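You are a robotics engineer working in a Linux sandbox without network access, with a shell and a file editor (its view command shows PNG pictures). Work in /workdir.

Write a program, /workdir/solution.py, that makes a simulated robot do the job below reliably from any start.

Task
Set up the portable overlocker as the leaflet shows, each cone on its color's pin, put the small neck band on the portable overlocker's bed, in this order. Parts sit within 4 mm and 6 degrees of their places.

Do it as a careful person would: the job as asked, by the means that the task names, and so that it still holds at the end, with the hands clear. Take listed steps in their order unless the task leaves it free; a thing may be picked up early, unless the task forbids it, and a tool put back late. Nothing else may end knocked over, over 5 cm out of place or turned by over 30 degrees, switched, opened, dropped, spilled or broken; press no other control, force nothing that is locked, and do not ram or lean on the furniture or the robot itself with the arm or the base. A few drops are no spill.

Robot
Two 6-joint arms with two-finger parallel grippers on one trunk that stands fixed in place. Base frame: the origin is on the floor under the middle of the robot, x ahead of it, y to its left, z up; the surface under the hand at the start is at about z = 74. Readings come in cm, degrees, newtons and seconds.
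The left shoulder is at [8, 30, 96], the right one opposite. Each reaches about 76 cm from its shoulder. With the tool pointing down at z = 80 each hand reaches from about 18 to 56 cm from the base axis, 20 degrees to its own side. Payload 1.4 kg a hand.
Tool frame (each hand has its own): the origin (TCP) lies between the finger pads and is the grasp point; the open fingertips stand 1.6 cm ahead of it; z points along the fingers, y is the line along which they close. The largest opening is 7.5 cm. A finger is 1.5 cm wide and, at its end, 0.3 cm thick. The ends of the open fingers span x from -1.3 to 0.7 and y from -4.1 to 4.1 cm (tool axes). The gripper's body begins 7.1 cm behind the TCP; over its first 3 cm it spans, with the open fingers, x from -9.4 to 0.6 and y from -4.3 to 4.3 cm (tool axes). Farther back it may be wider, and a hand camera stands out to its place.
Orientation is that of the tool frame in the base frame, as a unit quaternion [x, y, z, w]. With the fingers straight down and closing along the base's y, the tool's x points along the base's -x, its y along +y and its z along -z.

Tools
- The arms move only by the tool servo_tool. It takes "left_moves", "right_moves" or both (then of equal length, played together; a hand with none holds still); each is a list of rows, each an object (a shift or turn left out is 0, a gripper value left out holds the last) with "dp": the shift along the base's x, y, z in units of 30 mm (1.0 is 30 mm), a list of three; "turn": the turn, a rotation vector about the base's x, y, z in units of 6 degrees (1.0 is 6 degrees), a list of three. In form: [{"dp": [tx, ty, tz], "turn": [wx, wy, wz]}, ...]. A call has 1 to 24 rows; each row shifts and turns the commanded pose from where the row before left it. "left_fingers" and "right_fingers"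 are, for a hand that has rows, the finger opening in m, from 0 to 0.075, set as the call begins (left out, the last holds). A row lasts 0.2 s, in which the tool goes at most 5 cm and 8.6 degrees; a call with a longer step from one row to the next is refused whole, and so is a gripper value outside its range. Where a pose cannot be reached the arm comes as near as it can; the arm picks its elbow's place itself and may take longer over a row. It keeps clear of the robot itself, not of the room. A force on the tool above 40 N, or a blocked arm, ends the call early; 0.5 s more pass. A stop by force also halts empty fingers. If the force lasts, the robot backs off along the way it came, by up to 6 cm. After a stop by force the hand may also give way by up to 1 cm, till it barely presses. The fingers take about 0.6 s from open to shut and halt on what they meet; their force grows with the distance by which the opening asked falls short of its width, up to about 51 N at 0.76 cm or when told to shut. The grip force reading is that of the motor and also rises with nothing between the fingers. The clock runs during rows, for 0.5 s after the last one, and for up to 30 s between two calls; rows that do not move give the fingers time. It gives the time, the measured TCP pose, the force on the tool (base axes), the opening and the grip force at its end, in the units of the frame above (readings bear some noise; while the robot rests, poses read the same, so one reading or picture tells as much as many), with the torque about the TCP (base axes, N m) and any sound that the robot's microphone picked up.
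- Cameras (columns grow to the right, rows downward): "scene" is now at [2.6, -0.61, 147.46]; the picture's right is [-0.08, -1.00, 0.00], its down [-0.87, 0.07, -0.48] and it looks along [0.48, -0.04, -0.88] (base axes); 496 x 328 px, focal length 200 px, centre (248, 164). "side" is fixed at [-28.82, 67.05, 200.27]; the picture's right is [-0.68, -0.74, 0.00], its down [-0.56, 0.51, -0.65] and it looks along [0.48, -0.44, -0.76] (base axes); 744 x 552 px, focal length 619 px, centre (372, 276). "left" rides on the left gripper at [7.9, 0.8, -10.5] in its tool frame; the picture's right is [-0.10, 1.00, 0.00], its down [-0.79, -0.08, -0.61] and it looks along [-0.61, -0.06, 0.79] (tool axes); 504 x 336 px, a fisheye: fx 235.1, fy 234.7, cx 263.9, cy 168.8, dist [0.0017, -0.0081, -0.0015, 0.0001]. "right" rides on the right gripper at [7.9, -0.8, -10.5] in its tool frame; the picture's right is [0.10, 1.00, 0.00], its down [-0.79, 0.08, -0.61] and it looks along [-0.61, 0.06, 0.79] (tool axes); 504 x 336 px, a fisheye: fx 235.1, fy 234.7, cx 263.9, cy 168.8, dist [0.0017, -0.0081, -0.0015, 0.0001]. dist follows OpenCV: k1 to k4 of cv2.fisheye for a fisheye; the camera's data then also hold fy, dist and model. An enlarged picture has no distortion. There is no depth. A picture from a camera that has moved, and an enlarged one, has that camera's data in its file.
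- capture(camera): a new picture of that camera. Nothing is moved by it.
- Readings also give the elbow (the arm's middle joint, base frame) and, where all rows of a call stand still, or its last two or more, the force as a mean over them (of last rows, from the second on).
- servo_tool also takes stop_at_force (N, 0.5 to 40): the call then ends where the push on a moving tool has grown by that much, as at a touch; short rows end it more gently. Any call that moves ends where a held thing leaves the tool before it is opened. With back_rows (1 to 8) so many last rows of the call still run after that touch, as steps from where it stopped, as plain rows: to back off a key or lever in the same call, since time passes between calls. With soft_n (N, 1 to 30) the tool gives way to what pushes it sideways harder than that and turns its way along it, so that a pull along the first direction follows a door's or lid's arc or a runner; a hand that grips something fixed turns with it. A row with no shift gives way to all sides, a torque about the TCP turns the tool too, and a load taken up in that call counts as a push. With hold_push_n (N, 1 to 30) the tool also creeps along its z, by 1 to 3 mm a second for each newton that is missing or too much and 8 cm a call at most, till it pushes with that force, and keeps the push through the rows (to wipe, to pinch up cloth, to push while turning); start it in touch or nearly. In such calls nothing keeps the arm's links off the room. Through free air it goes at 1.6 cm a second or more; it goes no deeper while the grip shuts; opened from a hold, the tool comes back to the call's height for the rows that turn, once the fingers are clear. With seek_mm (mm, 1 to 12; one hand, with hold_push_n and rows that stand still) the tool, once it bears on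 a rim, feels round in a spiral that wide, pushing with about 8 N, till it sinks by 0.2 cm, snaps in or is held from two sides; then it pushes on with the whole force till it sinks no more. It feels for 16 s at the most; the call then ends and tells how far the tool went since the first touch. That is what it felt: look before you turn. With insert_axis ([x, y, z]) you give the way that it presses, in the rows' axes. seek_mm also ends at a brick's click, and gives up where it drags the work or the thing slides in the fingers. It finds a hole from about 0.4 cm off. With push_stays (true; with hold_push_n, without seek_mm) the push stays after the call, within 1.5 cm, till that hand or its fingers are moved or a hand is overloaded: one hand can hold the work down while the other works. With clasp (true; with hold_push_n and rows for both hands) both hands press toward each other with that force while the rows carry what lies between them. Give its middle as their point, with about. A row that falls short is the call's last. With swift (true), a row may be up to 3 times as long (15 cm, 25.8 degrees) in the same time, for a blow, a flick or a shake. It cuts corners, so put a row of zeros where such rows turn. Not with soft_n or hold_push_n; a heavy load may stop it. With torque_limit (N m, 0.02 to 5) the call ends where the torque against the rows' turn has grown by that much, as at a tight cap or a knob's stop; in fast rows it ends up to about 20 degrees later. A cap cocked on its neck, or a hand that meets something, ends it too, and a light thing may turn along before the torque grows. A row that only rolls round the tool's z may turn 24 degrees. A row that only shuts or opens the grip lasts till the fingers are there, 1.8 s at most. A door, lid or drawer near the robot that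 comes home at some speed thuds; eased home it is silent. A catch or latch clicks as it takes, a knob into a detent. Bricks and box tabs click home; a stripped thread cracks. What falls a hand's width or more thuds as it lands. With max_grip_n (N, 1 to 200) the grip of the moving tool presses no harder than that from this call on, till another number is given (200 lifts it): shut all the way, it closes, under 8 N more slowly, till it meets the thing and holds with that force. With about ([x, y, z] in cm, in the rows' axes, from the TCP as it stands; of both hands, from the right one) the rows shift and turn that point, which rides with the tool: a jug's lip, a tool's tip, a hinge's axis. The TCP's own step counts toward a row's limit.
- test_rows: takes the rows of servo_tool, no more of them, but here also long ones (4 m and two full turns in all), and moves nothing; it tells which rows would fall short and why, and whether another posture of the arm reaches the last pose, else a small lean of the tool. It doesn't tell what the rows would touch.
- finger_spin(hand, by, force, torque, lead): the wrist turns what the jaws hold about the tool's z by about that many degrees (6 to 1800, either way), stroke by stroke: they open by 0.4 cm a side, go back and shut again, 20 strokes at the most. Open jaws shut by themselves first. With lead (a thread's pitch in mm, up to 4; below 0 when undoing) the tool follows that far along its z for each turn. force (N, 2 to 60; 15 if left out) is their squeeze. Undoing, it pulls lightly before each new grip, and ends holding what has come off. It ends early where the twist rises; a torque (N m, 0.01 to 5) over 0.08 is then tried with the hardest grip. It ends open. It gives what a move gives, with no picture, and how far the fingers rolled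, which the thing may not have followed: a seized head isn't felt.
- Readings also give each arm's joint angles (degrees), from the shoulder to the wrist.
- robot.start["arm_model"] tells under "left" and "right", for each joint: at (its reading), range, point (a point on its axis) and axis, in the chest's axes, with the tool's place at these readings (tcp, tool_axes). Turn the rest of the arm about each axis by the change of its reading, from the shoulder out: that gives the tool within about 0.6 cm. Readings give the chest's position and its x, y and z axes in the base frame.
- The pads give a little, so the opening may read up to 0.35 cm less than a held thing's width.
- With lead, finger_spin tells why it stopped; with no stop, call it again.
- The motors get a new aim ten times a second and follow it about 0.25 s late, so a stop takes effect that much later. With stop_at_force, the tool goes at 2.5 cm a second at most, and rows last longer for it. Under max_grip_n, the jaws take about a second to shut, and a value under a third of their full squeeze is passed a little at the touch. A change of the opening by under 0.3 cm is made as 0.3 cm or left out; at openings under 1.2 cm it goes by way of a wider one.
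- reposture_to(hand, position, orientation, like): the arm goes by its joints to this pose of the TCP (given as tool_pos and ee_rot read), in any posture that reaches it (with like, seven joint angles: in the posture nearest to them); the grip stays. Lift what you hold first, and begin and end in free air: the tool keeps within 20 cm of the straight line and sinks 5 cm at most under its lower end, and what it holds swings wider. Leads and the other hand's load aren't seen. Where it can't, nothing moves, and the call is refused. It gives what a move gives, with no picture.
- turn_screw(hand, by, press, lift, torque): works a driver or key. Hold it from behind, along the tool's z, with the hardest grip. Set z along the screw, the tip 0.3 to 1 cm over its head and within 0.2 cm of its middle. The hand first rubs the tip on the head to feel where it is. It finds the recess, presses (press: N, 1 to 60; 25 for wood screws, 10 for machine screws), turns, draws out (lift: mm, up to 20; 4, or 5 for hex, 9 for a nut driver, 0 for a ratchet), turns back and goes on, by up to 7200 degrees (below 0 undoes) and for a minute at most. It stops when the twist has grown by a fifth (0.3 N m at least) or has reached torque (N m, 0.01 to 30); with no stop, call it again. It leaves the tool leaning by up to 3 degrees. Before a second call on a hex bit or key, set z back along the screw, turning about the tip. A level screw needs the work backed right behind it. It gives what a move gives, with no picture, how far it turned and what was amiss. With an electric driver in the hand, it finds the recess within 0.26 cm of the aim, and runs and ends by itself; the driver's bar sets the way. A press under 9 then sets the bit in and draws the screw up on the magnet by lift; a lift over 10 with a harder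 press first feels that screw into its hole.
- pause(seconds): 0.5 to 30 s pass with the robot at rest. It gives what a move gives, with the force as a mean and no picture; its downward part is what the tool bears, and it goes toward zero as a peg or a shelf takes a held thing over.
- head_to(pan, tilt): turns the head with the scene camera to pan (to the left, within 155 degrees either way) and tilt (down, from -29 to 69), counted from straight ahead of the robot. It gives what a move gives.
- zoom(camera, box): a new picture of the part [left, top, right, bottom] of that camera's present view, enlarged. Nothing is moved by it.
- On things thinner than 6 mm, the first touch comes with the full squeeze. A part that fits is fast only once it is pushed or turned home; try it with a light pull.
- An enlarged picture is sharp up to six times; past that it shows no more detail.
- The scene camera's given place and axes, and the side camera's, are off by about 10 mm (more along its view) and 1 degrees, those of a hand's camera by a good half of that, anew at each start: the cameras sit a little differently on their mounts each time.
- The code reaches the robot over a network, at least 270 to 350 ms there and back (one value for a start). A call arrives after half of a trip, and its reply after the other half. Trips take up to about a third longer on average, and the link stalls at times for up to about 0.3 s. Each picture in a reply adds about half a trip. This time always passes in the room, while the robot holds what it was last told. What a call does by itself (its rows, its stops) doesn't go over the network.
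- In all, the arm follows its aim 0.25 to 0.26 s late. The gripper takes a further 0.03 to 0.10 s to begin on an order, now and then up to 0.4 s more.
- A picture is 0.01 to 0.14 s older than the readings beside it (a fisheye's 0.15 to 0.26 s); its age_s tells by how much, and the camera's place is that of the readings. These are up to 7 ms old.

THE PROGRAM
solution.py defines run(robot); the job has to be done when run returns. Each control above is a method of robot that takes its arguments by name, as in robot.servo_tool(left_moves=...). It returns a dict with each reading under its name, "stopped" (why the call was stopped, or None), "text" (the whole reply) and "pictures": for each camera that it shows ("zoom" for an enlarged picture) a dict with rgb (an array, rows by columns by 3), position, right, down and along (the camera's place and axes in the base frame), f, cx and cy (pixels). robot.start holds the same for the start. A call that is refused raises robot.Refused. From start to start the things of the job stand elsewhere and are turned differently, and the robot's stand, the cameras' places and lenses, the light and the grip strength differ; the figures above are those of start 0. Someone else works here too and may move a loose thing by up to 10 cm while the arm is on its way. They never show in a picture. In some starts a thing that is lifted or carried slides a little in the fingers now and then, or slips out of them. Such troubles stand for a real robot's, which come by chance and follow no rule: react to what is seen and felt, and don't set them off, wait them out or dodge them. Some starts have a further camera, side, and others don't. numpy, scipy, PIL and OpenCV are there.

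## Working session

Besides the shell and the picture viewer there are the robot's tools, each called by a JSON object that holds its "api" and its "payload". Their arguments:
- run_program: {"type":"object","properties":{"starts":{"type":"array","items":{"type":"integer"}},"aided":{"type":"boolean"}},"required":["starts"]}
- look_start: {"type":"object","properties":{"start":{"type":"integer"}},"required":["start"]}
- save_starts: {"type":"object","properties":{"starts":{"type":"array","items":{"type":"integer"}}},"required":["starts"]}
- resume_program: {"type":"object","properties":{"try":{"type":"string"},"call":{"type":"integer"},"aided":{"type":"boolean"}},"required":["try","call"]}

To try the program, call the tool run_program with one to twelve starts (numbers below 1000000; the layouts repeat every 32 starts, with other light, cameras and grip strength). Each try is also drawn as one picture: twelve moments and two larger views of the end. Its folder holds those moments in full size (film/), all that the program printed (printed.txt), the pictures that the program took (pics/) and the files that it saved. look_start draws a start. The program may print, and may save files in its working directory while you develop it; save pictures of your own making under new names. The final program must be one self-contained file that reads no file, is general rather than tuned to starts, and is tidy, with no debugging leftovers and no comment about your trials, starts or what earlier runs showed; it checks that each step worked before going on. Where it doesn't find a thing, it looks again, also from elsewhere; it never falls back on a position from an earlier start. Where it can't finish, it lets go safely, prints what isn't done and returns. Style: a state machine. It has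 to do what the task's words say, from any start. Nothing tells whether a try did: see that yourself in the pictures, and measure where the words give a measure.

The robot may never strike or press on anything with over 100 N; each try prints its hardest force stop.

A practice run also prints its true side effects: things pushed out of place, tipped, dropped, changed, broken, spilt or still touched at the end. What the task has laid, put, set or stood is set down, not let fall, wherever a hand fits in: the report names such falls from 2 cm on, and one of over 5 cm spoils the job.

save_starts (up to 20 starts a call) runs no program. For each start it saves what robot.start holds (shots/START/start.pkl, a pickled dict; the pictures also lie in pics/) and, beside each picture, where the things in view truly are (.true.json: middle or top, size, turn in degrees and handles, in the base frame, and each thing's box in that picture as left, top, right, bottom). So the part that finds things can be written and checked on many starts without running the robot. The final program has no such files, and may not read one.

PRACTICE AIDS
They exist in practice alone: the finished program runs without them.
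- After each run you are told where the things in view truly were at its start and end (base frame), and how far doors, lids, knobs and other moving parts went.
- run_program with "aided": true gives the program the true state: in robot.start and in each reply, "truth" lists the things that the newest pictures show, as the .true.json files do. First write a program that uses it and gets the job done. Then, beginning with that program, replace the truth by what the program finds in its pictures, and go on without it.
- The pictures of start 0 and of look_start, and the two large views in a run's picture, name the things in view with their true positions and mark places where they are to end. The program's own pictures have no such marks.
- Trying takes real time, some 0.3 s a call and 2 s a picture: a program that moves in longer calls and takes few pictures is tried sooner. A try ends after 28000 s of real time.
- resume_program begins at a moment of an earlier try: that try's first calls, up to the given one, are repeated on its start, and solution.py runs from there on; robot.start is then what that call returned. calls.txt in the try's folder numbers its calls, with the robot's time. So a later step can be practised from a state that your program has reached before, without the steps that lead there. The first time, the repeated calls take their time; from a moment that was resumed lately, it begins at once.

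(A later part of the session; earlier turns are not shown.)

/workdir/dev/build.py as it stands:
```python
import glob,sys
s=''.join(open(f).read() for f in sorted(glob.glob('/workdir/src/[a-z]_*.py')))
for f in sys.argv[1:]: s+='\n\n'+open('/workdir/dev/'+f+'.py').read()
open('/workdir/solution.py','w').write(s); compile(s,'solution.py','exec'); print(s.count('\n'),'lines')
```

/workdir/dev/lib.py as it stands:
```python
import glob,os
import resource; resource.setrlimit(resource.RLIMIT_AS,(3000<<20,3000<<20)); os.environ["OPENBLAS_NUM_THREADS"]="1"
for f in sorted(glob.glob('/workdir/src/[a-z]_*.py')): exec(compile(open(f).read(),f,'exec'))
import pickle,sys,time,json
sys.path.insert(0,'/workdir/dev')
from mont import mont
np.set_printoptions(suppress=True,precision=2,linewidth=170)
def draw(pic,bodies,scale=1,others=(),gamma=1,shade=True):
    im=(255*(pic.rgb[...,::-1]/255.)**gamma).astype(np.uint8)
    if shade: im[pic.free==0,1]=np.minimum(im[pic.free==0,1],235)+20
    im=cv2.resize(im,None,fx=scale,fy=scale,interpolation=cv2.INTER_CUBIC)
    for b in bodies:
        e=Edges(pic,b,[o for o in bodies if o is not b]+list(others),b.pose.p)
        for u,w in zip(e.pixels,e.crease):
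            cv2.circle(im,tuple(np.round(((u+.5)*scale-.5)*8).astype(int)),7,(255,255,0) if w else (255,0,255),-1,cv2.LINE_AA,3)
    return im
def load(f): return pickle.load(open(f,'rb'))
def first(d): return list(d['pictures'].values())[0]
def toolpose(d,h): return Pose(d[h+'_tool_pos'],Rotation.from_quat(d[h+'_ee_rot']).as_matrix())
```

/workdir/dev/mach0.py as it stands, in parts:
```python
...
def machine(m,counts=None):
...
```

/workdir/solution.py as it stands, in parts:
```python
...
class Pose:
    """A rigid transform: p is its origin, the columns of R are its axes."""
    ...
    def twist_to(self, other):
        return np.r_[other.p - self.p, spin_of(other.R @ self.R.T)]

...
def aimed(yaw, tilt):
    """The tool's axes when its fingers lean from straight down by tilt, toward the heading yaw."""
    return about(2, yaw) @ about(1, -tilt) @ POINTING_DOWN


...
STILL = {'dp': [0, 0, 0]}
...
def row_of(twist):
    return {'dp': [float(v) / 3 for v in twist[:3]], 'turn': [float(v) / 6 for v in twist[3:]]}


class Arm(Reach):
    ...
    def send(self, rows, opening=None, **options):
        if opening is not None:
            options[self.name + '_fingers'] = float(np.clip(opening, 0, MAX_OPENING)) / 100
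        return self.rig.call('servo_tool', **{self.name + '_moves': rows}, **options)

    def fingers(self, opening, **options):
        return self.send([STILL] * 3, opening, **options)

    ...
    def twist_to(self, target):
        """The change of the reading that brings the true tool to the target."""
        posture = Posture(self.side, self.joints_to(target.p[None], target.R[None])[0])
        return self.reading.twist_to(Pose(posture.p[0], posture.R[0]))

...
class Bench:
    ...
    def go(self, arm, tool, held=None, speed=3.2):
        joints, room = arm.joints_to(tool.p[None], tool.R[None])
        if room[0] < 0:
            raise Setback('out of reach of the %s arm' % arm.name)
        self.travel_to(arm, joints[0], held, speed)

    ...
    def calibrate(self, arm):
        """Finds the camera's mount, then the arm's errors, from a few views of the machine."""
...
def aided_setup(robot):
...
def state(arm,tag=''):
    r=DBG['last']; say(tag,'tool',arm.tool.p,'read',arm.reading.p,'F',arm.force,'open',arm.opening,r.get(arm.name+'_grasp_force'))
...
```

View /workdir/tmp/m1.png

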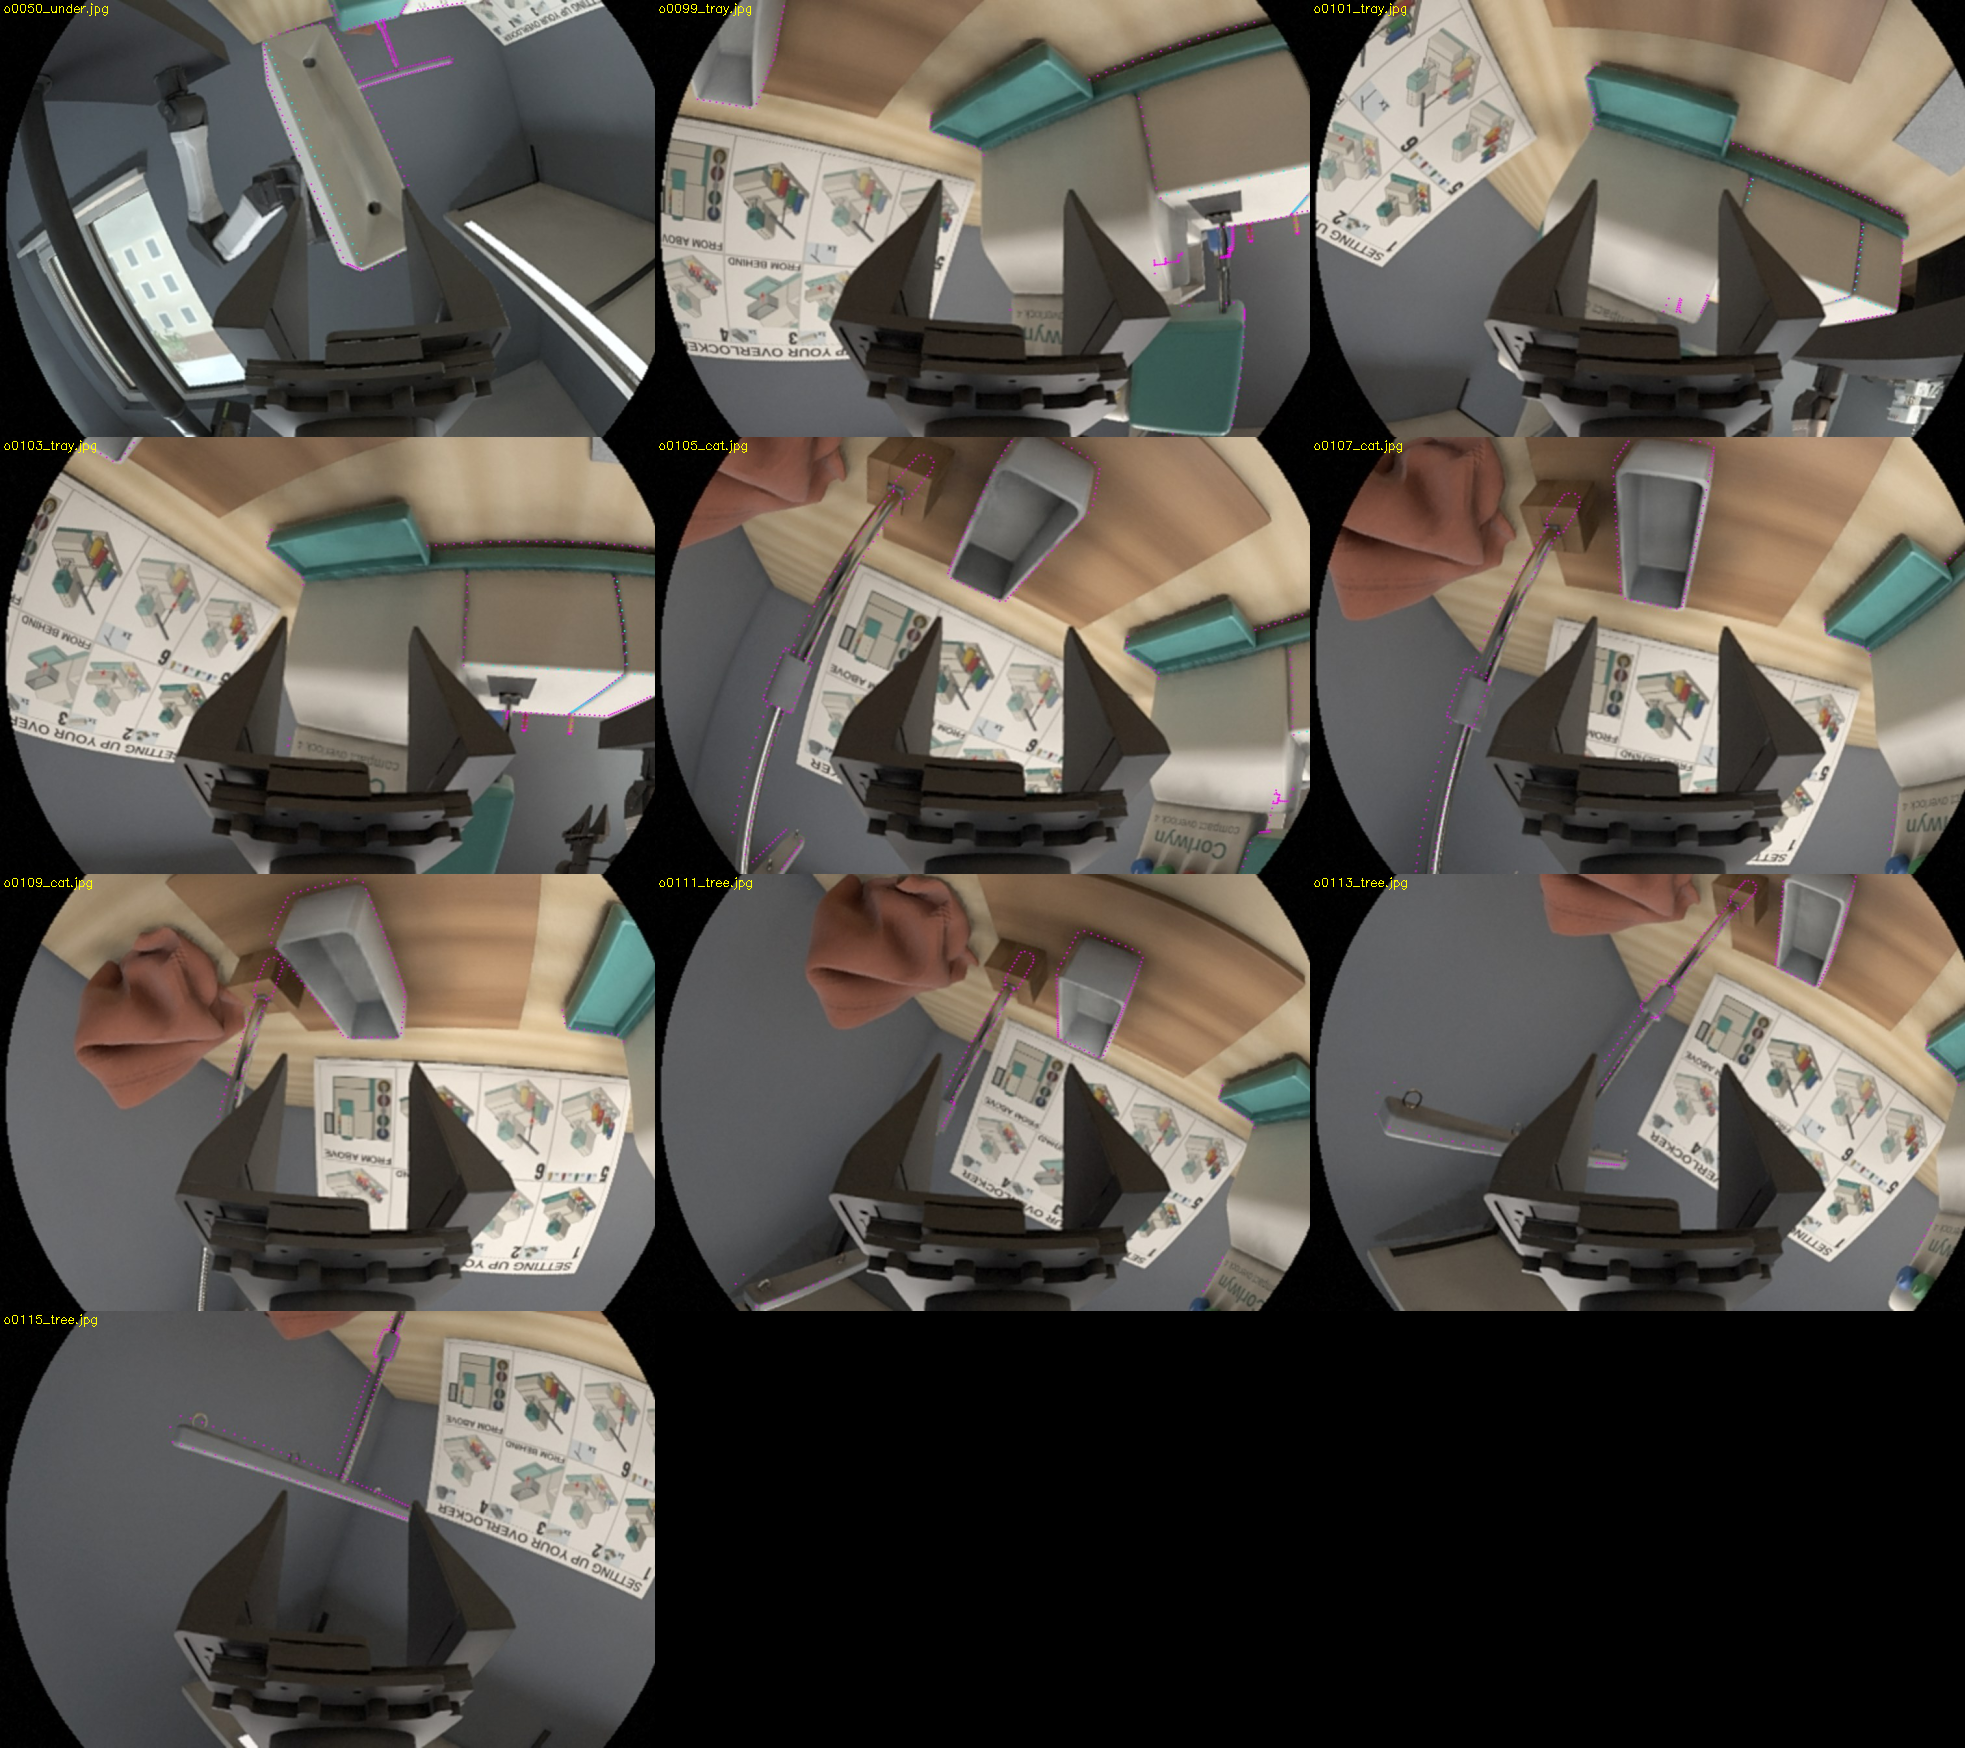

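```bash
cd /workdir
cat > dev/x4.py <<'E'
def run(robot):
    b=aided_setup(robot); L,R=b.rig.arms; M=b.machine.pose
    b.calibrate(L)
    for spot,ori in(((12,0,16),aimed(-20,20)),((-12,0,16),aimed(0,10))):
        b.go(L,Pose(M(spot),ori))
        for ax in range(2):
            p0=L.reading; out=[]
            for s in [1]*6+[-1]*10+[1]*6:
                t=np.zeros(6); t[ax]=.04*s; L.send([row_of(t)]); out.append(L.reading.p-p0.p)
            print('axis',ax); print((np.array(out).T*100).round().astype(int))
        # dither test
        for amp in(0,.25):
            p0=L.reading; out=[]; tot=np.zeros(3); g=np.random.default_rng(0)
            for k in range(10):
                d=np.r_[g.normal(0,.08,2),0]; tot+=d
                pts=[d+amp*f*np.array([np.cos(a),np.sin(a),np.cos(a)*.7]) for f,a in zip(np.linspace(1,0,9),np.arange(9)*2.4)] if amp else [d]
                L.send([row_of(np.r_[v,0,0,0]) for v in np.diff([np.zeros(3)]+pts,axis=0)]); out.append(L.reading.p-p0.p-tot)
            print('dither',amp); print((np.array(out).T*100).round().astype(int))
        p0=L.reading; out=[]
        for s in [1]*4+[-1]*8+[1]*4:
            L.send([row_of([0,0,.5*s,0,0,0])]*2); out.append(p0.twist_to(L.reading))
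        print('vertical'); print((np.array(out).T*100).round().astype(int))
    # contact tests on bed with shut fingers
    L.fingers(0); b.go(L,Pose(M((-6,-11,15)),aimed(-40,10)))
    for f in(2,4,8):
        z0=L.reading.p.copy()
        r=L.send([row_of([0,0,-.4,0,0,0])]*16,stop_at_force=f); state(L,f'stop{f}'); z1=L.reading.p.copy()
        L.send([STILL]*3); state(L,'still')
        L.send([row_of([0,0,1,0,0,0])]*3); state(L,'up3'); print(L.reading.p-z1)
    L.send([row_of([0,0,-.4,0,0,0])]*16,stop_at_force=4)
    r=L.send([STILL]*6,hold_push_n=8,insert_axis=[0,0,-1]); state(L,'push'); print(r['text'].split('left_tool_pos')[0], r['text'].split('head pan')[1]); z1=L.reading.p.copy()
    L.send([STILL]*3); state(L,'still')
    L.send([row_of([0,0,1,0,0,0])]*3); state(L,'up3'); print(L.reading.p-z1)
    L.send([row_of([0,0,-.4,0,0,0])]*16,stop_at_force=4)
    r=L.send([STILL]*3,hold_push_n=8,seek_mm=4,insert_axis=[0,0,-1]); state(L,'seek'); print(r['text'].split('left_tool_pos')[0], r['text'].split('head pan')[1],list(r)); z1=L.reading.p.copy()
    L.send([row_of([0,0,1,0,0,0])]*3); state(L,'up3'); print(L.reading.p-z1)
E
python dev/build.py dbg aid x4
```

```text
1539 lines
```

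{"api": "run_program", "payload": {"starts": [0], "aided": true}}

```text
start 0: the program crashed; ended at 255 s after 187 calls; force stops 0; side effects: ps is still touched; picture: runs/007_start0/film.png
truly, at the start (base frame, cm): cone holder middle [27.5, 32.8, 76.5], turned 90.0 degrees; thread cone middle [51.5, 24.0, 80.4], turned 90.0 degrees; cone holder middle [27.5, 24.2, 76.5], turned 90.0 degrees; thread cone middle [42.5, 33.0, 80.4], turned 90.0 degrees; cone holder middle [25.2, 41.8, 75.7], turned 60.0 degrees; thread cone middle [56.0, 32.2, 80.4], turned -167.0 degrees; cone holder middle [34.5, 24.2, 76.5], turned 90.0 degrees; thread cone middle [42.5, 24.0, 80.4], turned 90.0 degrees; thread tree middle [52.1, -41.1, 89.0], turned 4.0 degrees; bed extension middle [51.0, -26.2, 78.4], turned -86.0 degrees; trim catcher middle [51.6, -34.4, 76.8], turned 4.0 degrees; small neck band middle [31.5, -29.3, 74.2], its own corners [[28.0, -37.2, 74.1], [34.6, -37.3, 74.1], [34.9, -37.2, 74.2], [28.3, -37.2, 74.3]], 55% lying open; portable overlocker's bed top [31.7, -3.3, 83.5], turned 0.0 degrees; cone board middle [40.0, 28.5, 75.1], turned -90.0 degrees; fittings board middle [51.5, -33.4, 76.0], turned -86.0 degrees; grey cardigan middle [54.5, 50.9, 76.8], its own corners (two of the hem, then the upper outer ends) [[55.3, 58.3, 74.3], [61.5, 43.0, 74.3], [54.4, 45.4, 74.5], [48.8, 51.1, 74.2]], the middle of its top edge [60.3, 53.6, 74.2], 16% lying open
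truly, at the end (base frame, cm): cone holder middle [27.5, 32.8, 76.5], turned 90.0 degrees; thread cone middle [51.5, 24.0, 80.4], turned 90.0 degrees; cone holder middle [27.5, 24.2, 76.5], turned 90.0 degrees; thread cone middle [42.5, 33.0, 80.4], turned 90.0 degrees; cone holder middle [25.2, 41.8, 75.7], turned 60.0 degrees; thread cone middle [56.0, 32.2, 80.4], turned -167.0 degrees; cone holder middle [34.5, 24.2, 76.5], turned 90.0 degrees; thread cone middle [42.5, 24.0, 80.4], turned 90.0 degrees; thread tree middle [52.1, -41.1, 89.0], turned 4.0 degrees; bed extension middle [51.0, -26.2, 78.4], turned -86.0 degrees; trim catcher middle [51.6, -34.4, 76.8], turned 4.0 degrees; small neck band middle [31.5, -29.3, 74.2], its own corners [[28.0, -37.2, 74.1], [34.6, -37.3, 74.1], [34.9, -37.2, 74.2], [28.3, -37.2, 74.3]], 55% lying open; portable overlocker's bed top [31.7, -3.3, 83.5], turned 0.0 degrees; portable overlocker middle [43.5, -0.5, 86.7], turned 0.0 degrees; cone board middle [40.0, 28.5, 75.1], turned -90.0 degrees
1  15   6   7  14   7  22  18  13]]
vertical
[[  11   17   15    8   -2   -1    1   -5    7    7    3    2    4    0   10   11]
 [  -2    2   -1    5   -2    0   -3   -2    4   -1    7   -1   -1    3   -2   -1]
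 [ 101  215  313  414  301  189   90  -14  -92 -181 -274 -381 -325 -230 -114  -23]
 [ -15  -21  -19  -17    2    5    4    6   -1   -1   -1    0   -1   -1  -13   -3]
 [ -20  -42  -31  -20   13   35   24   35    2    2    2    0    2    2   -9   -9]
 [  -1   11   11   10    2   12    1    1   13   13   13    0   13   13   -1   14]]
axis 0
[[ -1  -1   1   1   1   5   5   5   1  -5 -14 -14 -22 -22 -23 -28 -21 -20 -19 -19 -18  -8]
 [  0   0   7   6   6   5   3   3   1   5   5   5   9   9   9  10   3   1   1   0  -1   4]
 [  0   0   0   0   0   0   1   1   1  -3  -5  -5  -8  -8  -8 -10  -3  -2  -1  -1  -1   0]]
axis 1
[[ 5  8  8 10  4  2  1  3  3 -3  4  5 11 11 12 12 12 13 17 17 17 11]
 [-2  2  2  6 13 20 17 18 14  8  3  3 -7 -7 -8 -8 -9 -7 -1 -1 -1  6]
 [ 2  5  5  5  1 -3 -1 -2 -2 -1  2  2  2  2  3  3  3  4  4  4  4  1]]
dither 0
[[-1 -6 -1 -6 -7 -2 -2 -6 -3 -6]
 [ 0 -1  2 -3  2  1  5  3  5  2]
 [-1 -1 -2 -3 -3 -3 -4 -5 -5 -9]]
dither 0.25
[[  1  -5   7  -5  -3  -3 -11  -4 -10 -17]
 [ -5  -5  -3   1   0  -4  -7  -2  -4  -3]
 [  4   5   5   3   3   6  -1  -5   2  -2]]
vertical
[[   6    9    5    2   -3    0   -3    4   12   13   14    0   11    3   10    3]
 [  -1   -3   -9   -8   -1    2    2    0    3   -1    0    6   -5   -6    0   -3]
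 [  81  184  283  390  310  206  113   11  -80 -185 -290 -383 -311 -210 -113  -10]
 [   0   11    1    1    1    0    0   -1   -1   11   -1   -1    0    0   -1    1]
 [   0  -12    0    0    0    0    0    0    0  -12    0    0  -11  -11  -11    0]
 [   0    1  -11  -11  -11    0    0   11   11   12   11   11    0    0   11  -11]]
Traceback (most recent call last):
  File "solution.py", line 1527, in run
    L.fingers(0); b.go(L,Pose(M((-6,-11,15)),aimed(-40,10)))
                  ~~~~^^^^^^^^^^^^^^^^^^^^^^^^^^^^^^^^^^^^^^
  File "solution.py", line 1296, in go
    self.travel_to(arm, joints[0], held, speed)
    ~~~~~~~~~~~~~~^^^^^^^^^^^^^^^^^^^^^^^^^^^^^
  File "solution.py", line 1290, in travel_to
    raise Setback('the %s arm did not arrive' % arm.name)
<run_path>.Setback: the left arm did not arrive
```

```bash
cd /workdir && tail -n +6 runs/007_start0/printed.txt | head -52
```

```text
[21|35] mount left q0.95 [ 0.97 -0.42 -0.95  0.08  0.26 -0.08]
axis 0
[[ 13  23  24  35  39  49  49  35  35  35  26  26  14   9  12  12   7   7  30  27  27  27]
 [ -2   3   4  -6  -4  -3  -2   3   4   4   3   3   0   3   3   2   6   6   2   2   2   2]
 [ -2 -12 -12 -13 -14 -12 -12 -29 -29 -30 -36 -37 -45 -34 -30 -29 -33 -33  -6 -10 -10 -11]]
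axis 1
[[  5   4  -5  -2   3   4   0  -1   5   5   5   7   6   7   7   7   7   8   9  11  11  11]
 [  1   2  13  13  10  10  11  11   5   4   4  -3  -9 -10 -10 -10 -10 -10  -8   1   1   1]
 [  0   1 -11  -8  -6  -5  -7  -7   0   0   0   4   4   5   5   5   5   5   5   3   4   3]]
dither 0
[[  2  -3   1   4   3  -4 -10 -13  -9 -12]
 [  8   7   4   5   9  12  16  20  23  14]
 [ -1  -2  -2   0  -3 -16 -36 -35 -35 -35]]
dither 0.25
[[  0  11   0  -3  -7  -3  -9   5  -7  -9]
 [ -9  -2  -1  -4  -5  -7  -4 -11 -11 -10]
 [  9  21  15   6   7  14   7  22  18  13]]
vertical
[[  11   17   15    8   -2   -1    1   -5    7    7    3    2    4    0   10   11]
 [  -2    2   -1    5   -2    0   -3   -2    4   -1    7   -1   -1    3   -2   -1]
 [ 101  215  313  414  301  189   90  -14  -92 -181 -274 -381 -325 -230 -114  -23]
 [ -15  -21  -19  -17    2    5    4    6   -1   -1   -1    0   -1   -1  -13   -3]
 [ -20  -42  -31  -20   13   35   24   35    2    2    2    0    2    2   -9   -9]
 [  -1   11   11   10    2   12    1    1   13   13   13    0   13   13   -1   14]]
axis 0
[[ -1  -1   1   1   1   5   5   5   1  -5 -14 -14 -22 -22 -23 -28 -21 -20 -19 -19 -18  -8]
 [  0   0   7   6   6   5   3   3   1   5   5   5   9   9   9  10   3   1   1   0  -1   4]
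 [  0   0   0   0   0   0   1   1   1  -3  -5  -5  -8  -8  -8 -10  -3  -2  -1  -1  -1   0]]
axis 1
[[ 5  8  8 10  4  2  1  3  3 -3  4  5 11 11 12 12 12 13 17 17 17 11]
 [-2  2  2  6 13 20 17 18 14  8  3  3 -7 -7 -8 -8 -9 -7 -1 -1 -1  6]
 [ 2  5  5  5  1 -3 -1 -2 -2 -1  2  2  2  2  3  3  3  4  4  4  4  1]]
dither 0
[[-1 -6 -1 -6 -7 -2 -2 -6 -3 -6]
 [ 0 -1  2 -3  2  1  5  3  5  2]
 [-1 -1 -2 -3 -3 -3 -4 -5 -5 -9]]
dither 0.25
[[  1  -5   7  -5  -3  -3 -11  -4 -10 -17]
 [ -5  -5  -3   1   0  -4  -7  -2  -4  -3]
 [  4   5   5   3   3   6  -1  -5   2  -2]]
vertical
[[   6    9    5    2   -3    0   -3    4   12   13   14    0   11    3   10    3]
 [  -1   -3   -9   -8   -1    2    2    0    3   -1    0    6   -5   -6    0   -3]
 [  81  184  283  390  310  206  113   11  -80 -185 -290 -383 -311 -210 -113  -10]
 [   0   11    1    1    1    0    0   -1   -1   11   -1   -1    0    0   -1    1]
 [   0  -12    0    0    0    0    0    0    0  -12    0    0  -11  -11  -11    0]
 [   0    1  -11  -11  -11    0    0   11   11   12   11   11    0    0   11  -11]]
Traceback (most recent call last):
```

```bash
cd /workdir; ls; wc -l src/*.py dev/*.py
```

```text
dev
pics
runs
shots
solution.py
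src
start0
tmp
    98 src/a_math.py
   254 src/b_shapes.py
   235 src/c_vision.py
    62 src/d_models.py
   154 src/e_arm.py
    76 src/f_parts.py
   178 src/g_plan.py
   168 src/h_robot.py
   183 src/i_bench.py
    39 dev/aid.py
    40 dev/arm1.py
    44 dev/arm2.py
    37 dev/ba1.py
    82 dev/ba2.py
     4 dev/build.py
    50 dev/dbg.py
    47 dev/feas.py
    49 dev/fing1.py
    14 dev/grip0.py
    72 dev/kin0.py
    19 dev/lib.py
    25 dev/mach0.py
    19 dev/mont.py
    39 dev/pick0.py
    60 dev/view0.py
    27 dev/x1.py
    36 dev/x2.py
    27 dev/x3.py
    36 dev/x4.py
  2174 total
```

```bash
cd /workdir; cat src/a_math.py src/b_shapes.py
```

```text
from functools import lru_cache
from itertools import product

import cv2
import numpy as np
from scipy.sparse.csgraph import dijkstra
from scipy.spatial import ConvexHull
from scipy.spatial.distance import cdist
from scipy.spatial.transform import Rotation

X, Y, Z = np.eye(3)


# --------------------------------------------------------------------------- poses (cm, degrees)

def unit(v):
    v = np.asarray(v, float)
    return v / np.maximum(np.linalg.norm(v, axis=-1, keepdims=True), 1e-9)


def norm(v):
    return float(np.linalg.norm(v))


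def wrap(angle, period=360.0):
    return (angle + period / 2) % period - period / 2


def spin(vector):
    """Rotation matrix of a rotation vector in degrees."""
    return cv2.Rodrigues(np.radians(np.asarray(vector, float)))[0]


def spins(vectors):
    return Rotation.from_rotvec(vectors, degrees=True).as_matrix()


def spin_of(matrix):
    return np.degrees(Rotation.from_matrix(matrix).as_rotvec())


def spin_onto(a, b):
    """The shortest rotation that takes direction a to direction b."""
    a, b = unit(a), unit(b)
    axis = np.cross(a, b)
    return spin(unit(axis) * np.degrees(np.arctan2(norm(axis), a @ b)))


def angle_between(a, b):
    return float(np.degrees(np.arccos(np.clip(unit(a) @ unit(b), -1, 1))))


def heading(v):
    return float(np.degrees(np.arctan2(v[1], v[0])))


class Pose:
    """A rigid transform: p is its origin, the columns of R are its axes."""

    def __init__(self, p=(0, 0, 0), R=None):
        self.p = np.array(p, float)
        self.R = np.eye(3) if R is None else np.array(R, float)

    def __matmul__(self, other):
        return Pose(self.p + self.R @ other.p, self.R @ other.R)

    def __call__(self, points):
        return np.asarray(points, float) @ self.R.T + self.p

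    def local(self, points):
        return (np.asarray(points, float) - self.p) @ self.R

    def inv(self):
        return Pose(-self.R.T @ self.p, self.R.T)

    def shifted(self, by):
        return Pose(self.p + by, self.R)

    def moved(self, twist, pivot=None):
        """Shifted by twist[:3] and turned by twist[3:] about the pivot, both in outer axes."""
        pivot = self.p if pivot is None else pivot
        turn = spin(twist[3:])
        return Pose(pivot + turn @ (self.p - pivot) + twist[:3], turn @ self.R)

    def twist_to(self, other):
        return np.r_[other.p - self.p, spin_of(other.R @ self.R.T)]

    @property
    def yaw(self):
        return heading(self.R[:, 0])

    @property
    def tilt(self):
        return angle_between(self.R[:, 2], Z)


def upright(p, yaw=0.0):
    return Pose(p, spin(Z * yaw))


# --------------------------------------------------------------------------- shapes

class Shape:
    """A solid with a distance function and the outline that it shows to an eye.

    An outline has one row per sample: point, tangent, outward normal and weight.
    The solid fills the convex hulls of its pieces and lies between the corners low and high.
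    """

    def __init__(self, colour, weight, solid=True):
        self.colour, self.weight, self.solid = colour, weight, solid

    def crossed(self, points, rays, enter, leave):
        """Which rays pass through the solid between these depths."""
        depth = enter[:, None] + (leave - enter)[:, None] * midpoints(12)
        probes = points[:, None] + depth[..., None] * rays[:, None]
        return self.distance(probes.reshape(-1, 3)).reshape(len(points), -1).min(1) < -0.03


def outline_rows(points, tangents, normals, weights):
    rows = np.empty((len(points), 10))
    rows[:, 0:3], rows[:, 3:6], rows[:, 6:9], rows[:, 9] = points, tangents, normals, weights
    return rows


def midpoints(count):
    return (np.arange(count) + 0.5) / count


class Box(Shape):
    """A box with rounded edges; its inner edges count with the weight crease."""

    def __init__(self, xs, ys, zs, radius=0.0, colour=None, weight=1.0, crease=0.0, foot=0.3, step=0.7):
        super().__init__(colour, weight)
        self.low, self.high = np.sort(np.array([xs, ys, zs], float), axis=1).T
        self.centre, self.radius, self.crease = (self.low + self.high) / 2, radius, crease
        self.core = np.maximum((self.high - self.low) / 2 - radius, 0)
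        rows = []
        for a, b, c in ((0, 1, 2), (1, 2, 0), (2, 0, 1)):
            for sb, sc in ((1, 1), (1, -1), (-1, 1), (-1, -1)):
                along, u, v = np.eye(3)[a], sb * np.eye(3)[b], sc * np.eye(3)[c]
                count = max(int(round(2 * self.core[a] / step)), 1)
                spine = self.centre + (u + v) * self.core + np.outer(2 * midpoints(count) - 1, along * self.core)
                share = foot if (u + v)[2] < 0 else 1.0
                rows.append(np.c_[spine, np.tile(np.r_[along, u, v, share], (count, 1))])
        self.edges = np.vstack(rows)
        self.pieces = [np.array(list(product(*zip(self.low, self.high))))]

    def distance(self, points):
        d = np.abs(points - self.centre) - self.core
        out = np.maximum(d, 0)
        inner = np.minimum(np.maximum(np.maximum(d[:, 0], d[:, 1]), d[:, 2]), 0)
        return np.sqrt(np.einsum('ij,ij->i', out, out)) + inner - self.radius

    def outline(self, eye):
        spine, along, u, v, share = np.split(self.edges, [3, 6, 9, 12], axis=1)
        a, b = ((eye - spine) * u).sum(1), ((eye - spine) * v).sum(1)
        front_a, front_b = a > self.radius, b > self.radius
        graze = np.arccos(np.clip(self.radius / np.maximum(np.hypot(a, b), 1e-6), 0, 1))
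        angle = np.arctan2(b, a) + np.where(front_a, graze, -graze)
        angle = np.where(front_a != front_b, angle, np.pi / 4)
        normals = np.cos(angle)[:, None] * u + np.sin(angle)[:, None] * v
        weights = np.where(front_a != front_b, 1.0, np.where(front_a, -self.crease, 0.0))
        return outline_rows(spine + self.radius * normals, along, normals, weights * share[:, 0] * self.weight)


class Lathe(Shape):
    """An upright body of revolution; profile is (radius, height) from the foot up."""

    def __init__(self, x, y, profile, colour=None, weight=1.0, crease=0.0, foot=1.0, step=0.5):
        super().__init__(colour, weight)
        self.axis, self.crease, self.foot, self.step = np.array([x, y, 0.0]), crease, foot, step
        self.profile = np.array(profile, float)
        slope = np.diff(self.profile, axis=0)
        self.normals = np.vstack([[0, -1], unit(slope[:, ::-1] * [1, -1]), [0, 1]])
        reach = self.profile[:, 0].max()
        self.low = self.axis + [-reach, -reach, self.profile[0, 1]]
        self.high = self.axis + [reach, reach, self.profile[-1, 1]]
        angle = 2 * np.pi * midpoints(16)
        self.pieces = [self.axis + [(r * np.cos(a), r * np.sin(a), z) for r, z in self.profile for a in angle]]

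    def distance(self, points):
        r, z = np.hypot(points[:, 0] - self.axis[0], points[:, 1] - self.axis[1]), points[:, 2]
        side = r - np.interp(z, self.profile[:, 1], self.profile[:, 0])
        ends = np.maximum(self.low[2] - z, z - self.high[2])
        return np.hypot(np.maximum(side, 0), np.maximum(ends, 0)) + np.minimum(np.maximum(side, ends), 0)

    def outline(self, eye):
        eye = eye - self.axis
        rows = []
        for k, (r, z) in enumerate(self.profile):
            angle = 2 * np.pi * midpoints(max(int(round(2 * np.pi * r / self.step)), 10))
            radial = np.c_[np.cos(angle), np.sin(angle), 0 * angle]
            points = r * radial + z * Z
            below, above = (n[0] * radial + n[1] * Z for n in self.normals[k:k + 2])
            sees_below, sees_above = ((eye - points) * below).sum(1) > 0, ((eye - points) * above).sum(1) > 0
            bend = np.linalg.det(self.normals[k:k + 2])
            weights = np.where(sees_below != sees_above, float(bend > 0), -self.crease * sees_below * (bend > 0.7))
            rows.append(outline_rows(points, np.cross(Z, radial), unit(below + above),
                                     weights * (self.foot if k == 0 else 1.0)))
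        for start, end, (nr, nz) in zip(self.profile, self.profile[1:], self.normals[1:]):
            if nr < 0.3:
                continue
            r, z = (start + np.outer(midpoints(max(int(round(norm(end - start) / self.step)), 1)), end - start)).T
            cosine = (nr * r[0] + nz * (z[0] - eye[2])) / (nr * max(np.hypot(eye[0], eye[1]), 1e-6))
            for sign in (1, -1):
                angle = np.arctan2(eye[1], eye[0]) + sign * np.arccos(np.clip(cosine, -1, 1))
                radial = np.array([np.cos(angle), np.sin(angle), 0])
                rows.append(outline_rows(np.outer(r, radial) + np.outer(z, Z), nr * Z - nz * radial,
                                         nr * radial + nz * Z, float(abs(cosine) < 1)))
        rows = np.vstack(rows)
        rows[:, :3] += self.axis
        rows[:, 9] *= self.weight
        return rows


class Patch(Shape):
    """A level painted area or opening, seen from the side that facing tells; corners run anticlockwise."""

    def __init__(self, corners, z, colour, weight=1.0, step=0.6, facing=1):
        super().__init__(colour, weight, solid=False)
        corners = np.c_[np.array(corners, float), np.full(len(corners), z)]
        rows = []
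        for a, b in zip(corners, np.roll(corners, -1, axis=0)):
            points = a + np.outer(midpoints(max(int(round(norm(b - a) / step)), 1)), b - a)
            rows.append(outline_rows(points, unit(b - a), np.cross(unit(b - a), Z), weight))
        self.rows, self.z, self.facing = np.vstack(rows), z, facing

    def outline(self, eye):
        rows = self.rows.copy()
        rows[:, 9] *= self.facing * unit(eye - rows[:, :3])[:, 2] > 0.12
        return rows


def disc(x, y, z, radius, colour, weight=1.0, count=32, facing=1):
    angle = 2 * np.pi * midpoints(count)
    reach = radius / np.cos(np.pi / count)
    return Patch(np.c_[x + reach * np.cos(angle), y + reach * np.sin(angle)], z, colour, weight, 99, facing)


def rectangle(xs, ys, z, colour, weight=1.0, step=0.6, inset=0.0):
    patch = Patch([(xs[0], ys[0]), (xs[1], ys[0]), (xs[1], ys[1]), (xs[0], ys[1])], z, colour, weight, step)
    room = np.minimum(patch.rows[:, :2] - [xs[0], ys[0]], [xs[1], ys[1]] - patch.rows[:, :2]).max(1)
    patch.rows = patch.rows[room >= inset]
    return patch


class Wire(Shape):
    """A line of outline whose outer side is known."""

    def __init__(self, corners, outward, colour, weight=1.0, step=0.25):
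        super().__init__(colour, weight, solid=False)
        corners = np.array(corners, float)
        self.rows = np.vstack([
            outline_rows(a + np.outer(midpoints(max(int(round(norm(b - a) / step)), 1)), b - a), unit(b - a), outward, weight)
            for a, b in zip(corners, corners[1:])])

    def outline(self, eye):
        return self.rows.copy()


class Hull(Shape):
    """The convex hull of some corners, grown by a margin."""

    def __init__(self, corners, margin=0.0):
        super().__init__(None, 0.0)
        corners = np.array(corners, float)
        self.planes = np.unique(ConvexHull(corners).equations.round(5), axis=0) - [0, 0, 0, margin]
        self.low, self.high, self.pieces = corners.min(0) - margin, corners.max(0) + margin, [corners]

    def distance(self, points):
        return (points @ self.planes[:, :3].T + self.planes[:, 3]).max(1)

    def crossed(self, points, rays, enter, leave):
        height, rate = points @ self.planes[:, :3].T + self.planes[:, 3], rays @ self.planes[:, :3].T
        depth = -height / np.where(np.abs(rate) < 1e-9, 1e-9, rate)
        first, last = np.where(rate < 0, depth, -np.inf).max(1), np.where(rate < 0, np.inf, depth).min(1)
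        return np.maximum(first, enter) < np.minimum(last, leave) - 0.03


class Balls(Shape):
    def __init__(self, centres, radii):
        super().__init__(None, 0.0)
        self.centres, self.radii = centres, radii
        self.low, self.high = (centres - radii[:, None]).min(0), (centres + radii[:, None]).max(0)
        self.pieces = centres[:, None] + 1.05 * radii[:, None, None] * unit(list(product((-1, 0, 1), repeat=3)))

    def distance(self, points):
        return (cdist(points, self.centres) - self.radii).min(1)

    def crossed(self, points, rays, enter, leave):
        apart = self.centres - points[:, None]
        depth = np.clip(np.einsum('nmk,nk->nm', apart, rays), enter[:, None], leave[:, None])
        return (np.linalg.norm(apart - depth[..., None] * rays[:, None], axis=2) < self.radii).any(1)


def near_box(points, low, high, reach):
    """Indices of the points that lie within their reach of the box."""
    gap = np.maximum(low - points, points - high)
    return np.flatnonzero(np.maximum(np.maximum(gap[:, 0], gap[:, 1]), gap[:, 2]) < reach)


class Body:
    """Shapes that move together."""

    def __init__(self, shapes, pose=None):
        self.shapes, self.pose = shapes, pose or Pose()
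        self.solids = [s for s in shapes if s.solid]

    def at(self, pose):
        return Body(self.shapes, pose)

    def bounds(self):
        return np.min([s.low for s in self.solids], 0), np.max([s.high for s in self.solids], 0)

    def limit(self, points, distances):
        """Lowers each of the distances to that of its point from the body."""
        local = self.pose.local(points)
        close = near_box(local, *self.bounds(), distances)
        if len(close):
            local, best = local[close], distances[close]
            for shape in self.solids:
                chosen = near_box(local, shape.low, shape.high, best)
                if len(chosen):
                    best[chosen] = np.minimum(best[chosen], shape.distance(local[chosen]))
            distances[close] = best

    def hides(self, points, eye):
        """Which of the points lie behind the body or in it, seen from the eye."""
        points, eye = self.pose.local(points), self.pose.local(eye)
        lengths = np.linalg.norm(eye - points, axis=1)
        rays = (eye - points) / lengths[:, None]
        inverse = 1 / np.where(np.abs(rays) < 1e-9, 1e-9, rays)
        hidden = np.zeros(len(points), bool)
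        for shape in self.solids:
            a, b = (shape.low - points) * inverse, (shape.high - points) * inverse
            enter, leave = np.maximum(np.minimum(a, b).max(1), 0), np.minimum(np.maximum(a, b).min(1), lengths)
            test = np.flatnonzero((enter < leave) & ~hidden)
            if len(test):
                hidden[test] = shape.crossed(points[test], rays[test], enter[test], leave[test])
        return hidden

    def outline(self, eye):
        """Outline rows in the outer frame, and the colour within each."""
        local = self.pose.local(eye)
        drawn = [s for s in self.shapes if s.weight]
        parts = [s.outline(local) for s in drawn]
        colours = np.repeat([COLOUR_NAMES.index(s.colour) for s in drawn], [len(p) for p in parts])
        rows = np.vstack(parts)
        rows[:, :9] = (rows[:, :9].reshape(-1, 3) @ self.pose.R.T).reshape(-1, 9)
        rows[:, :3] += self.pose.p
        return rows, colours
```

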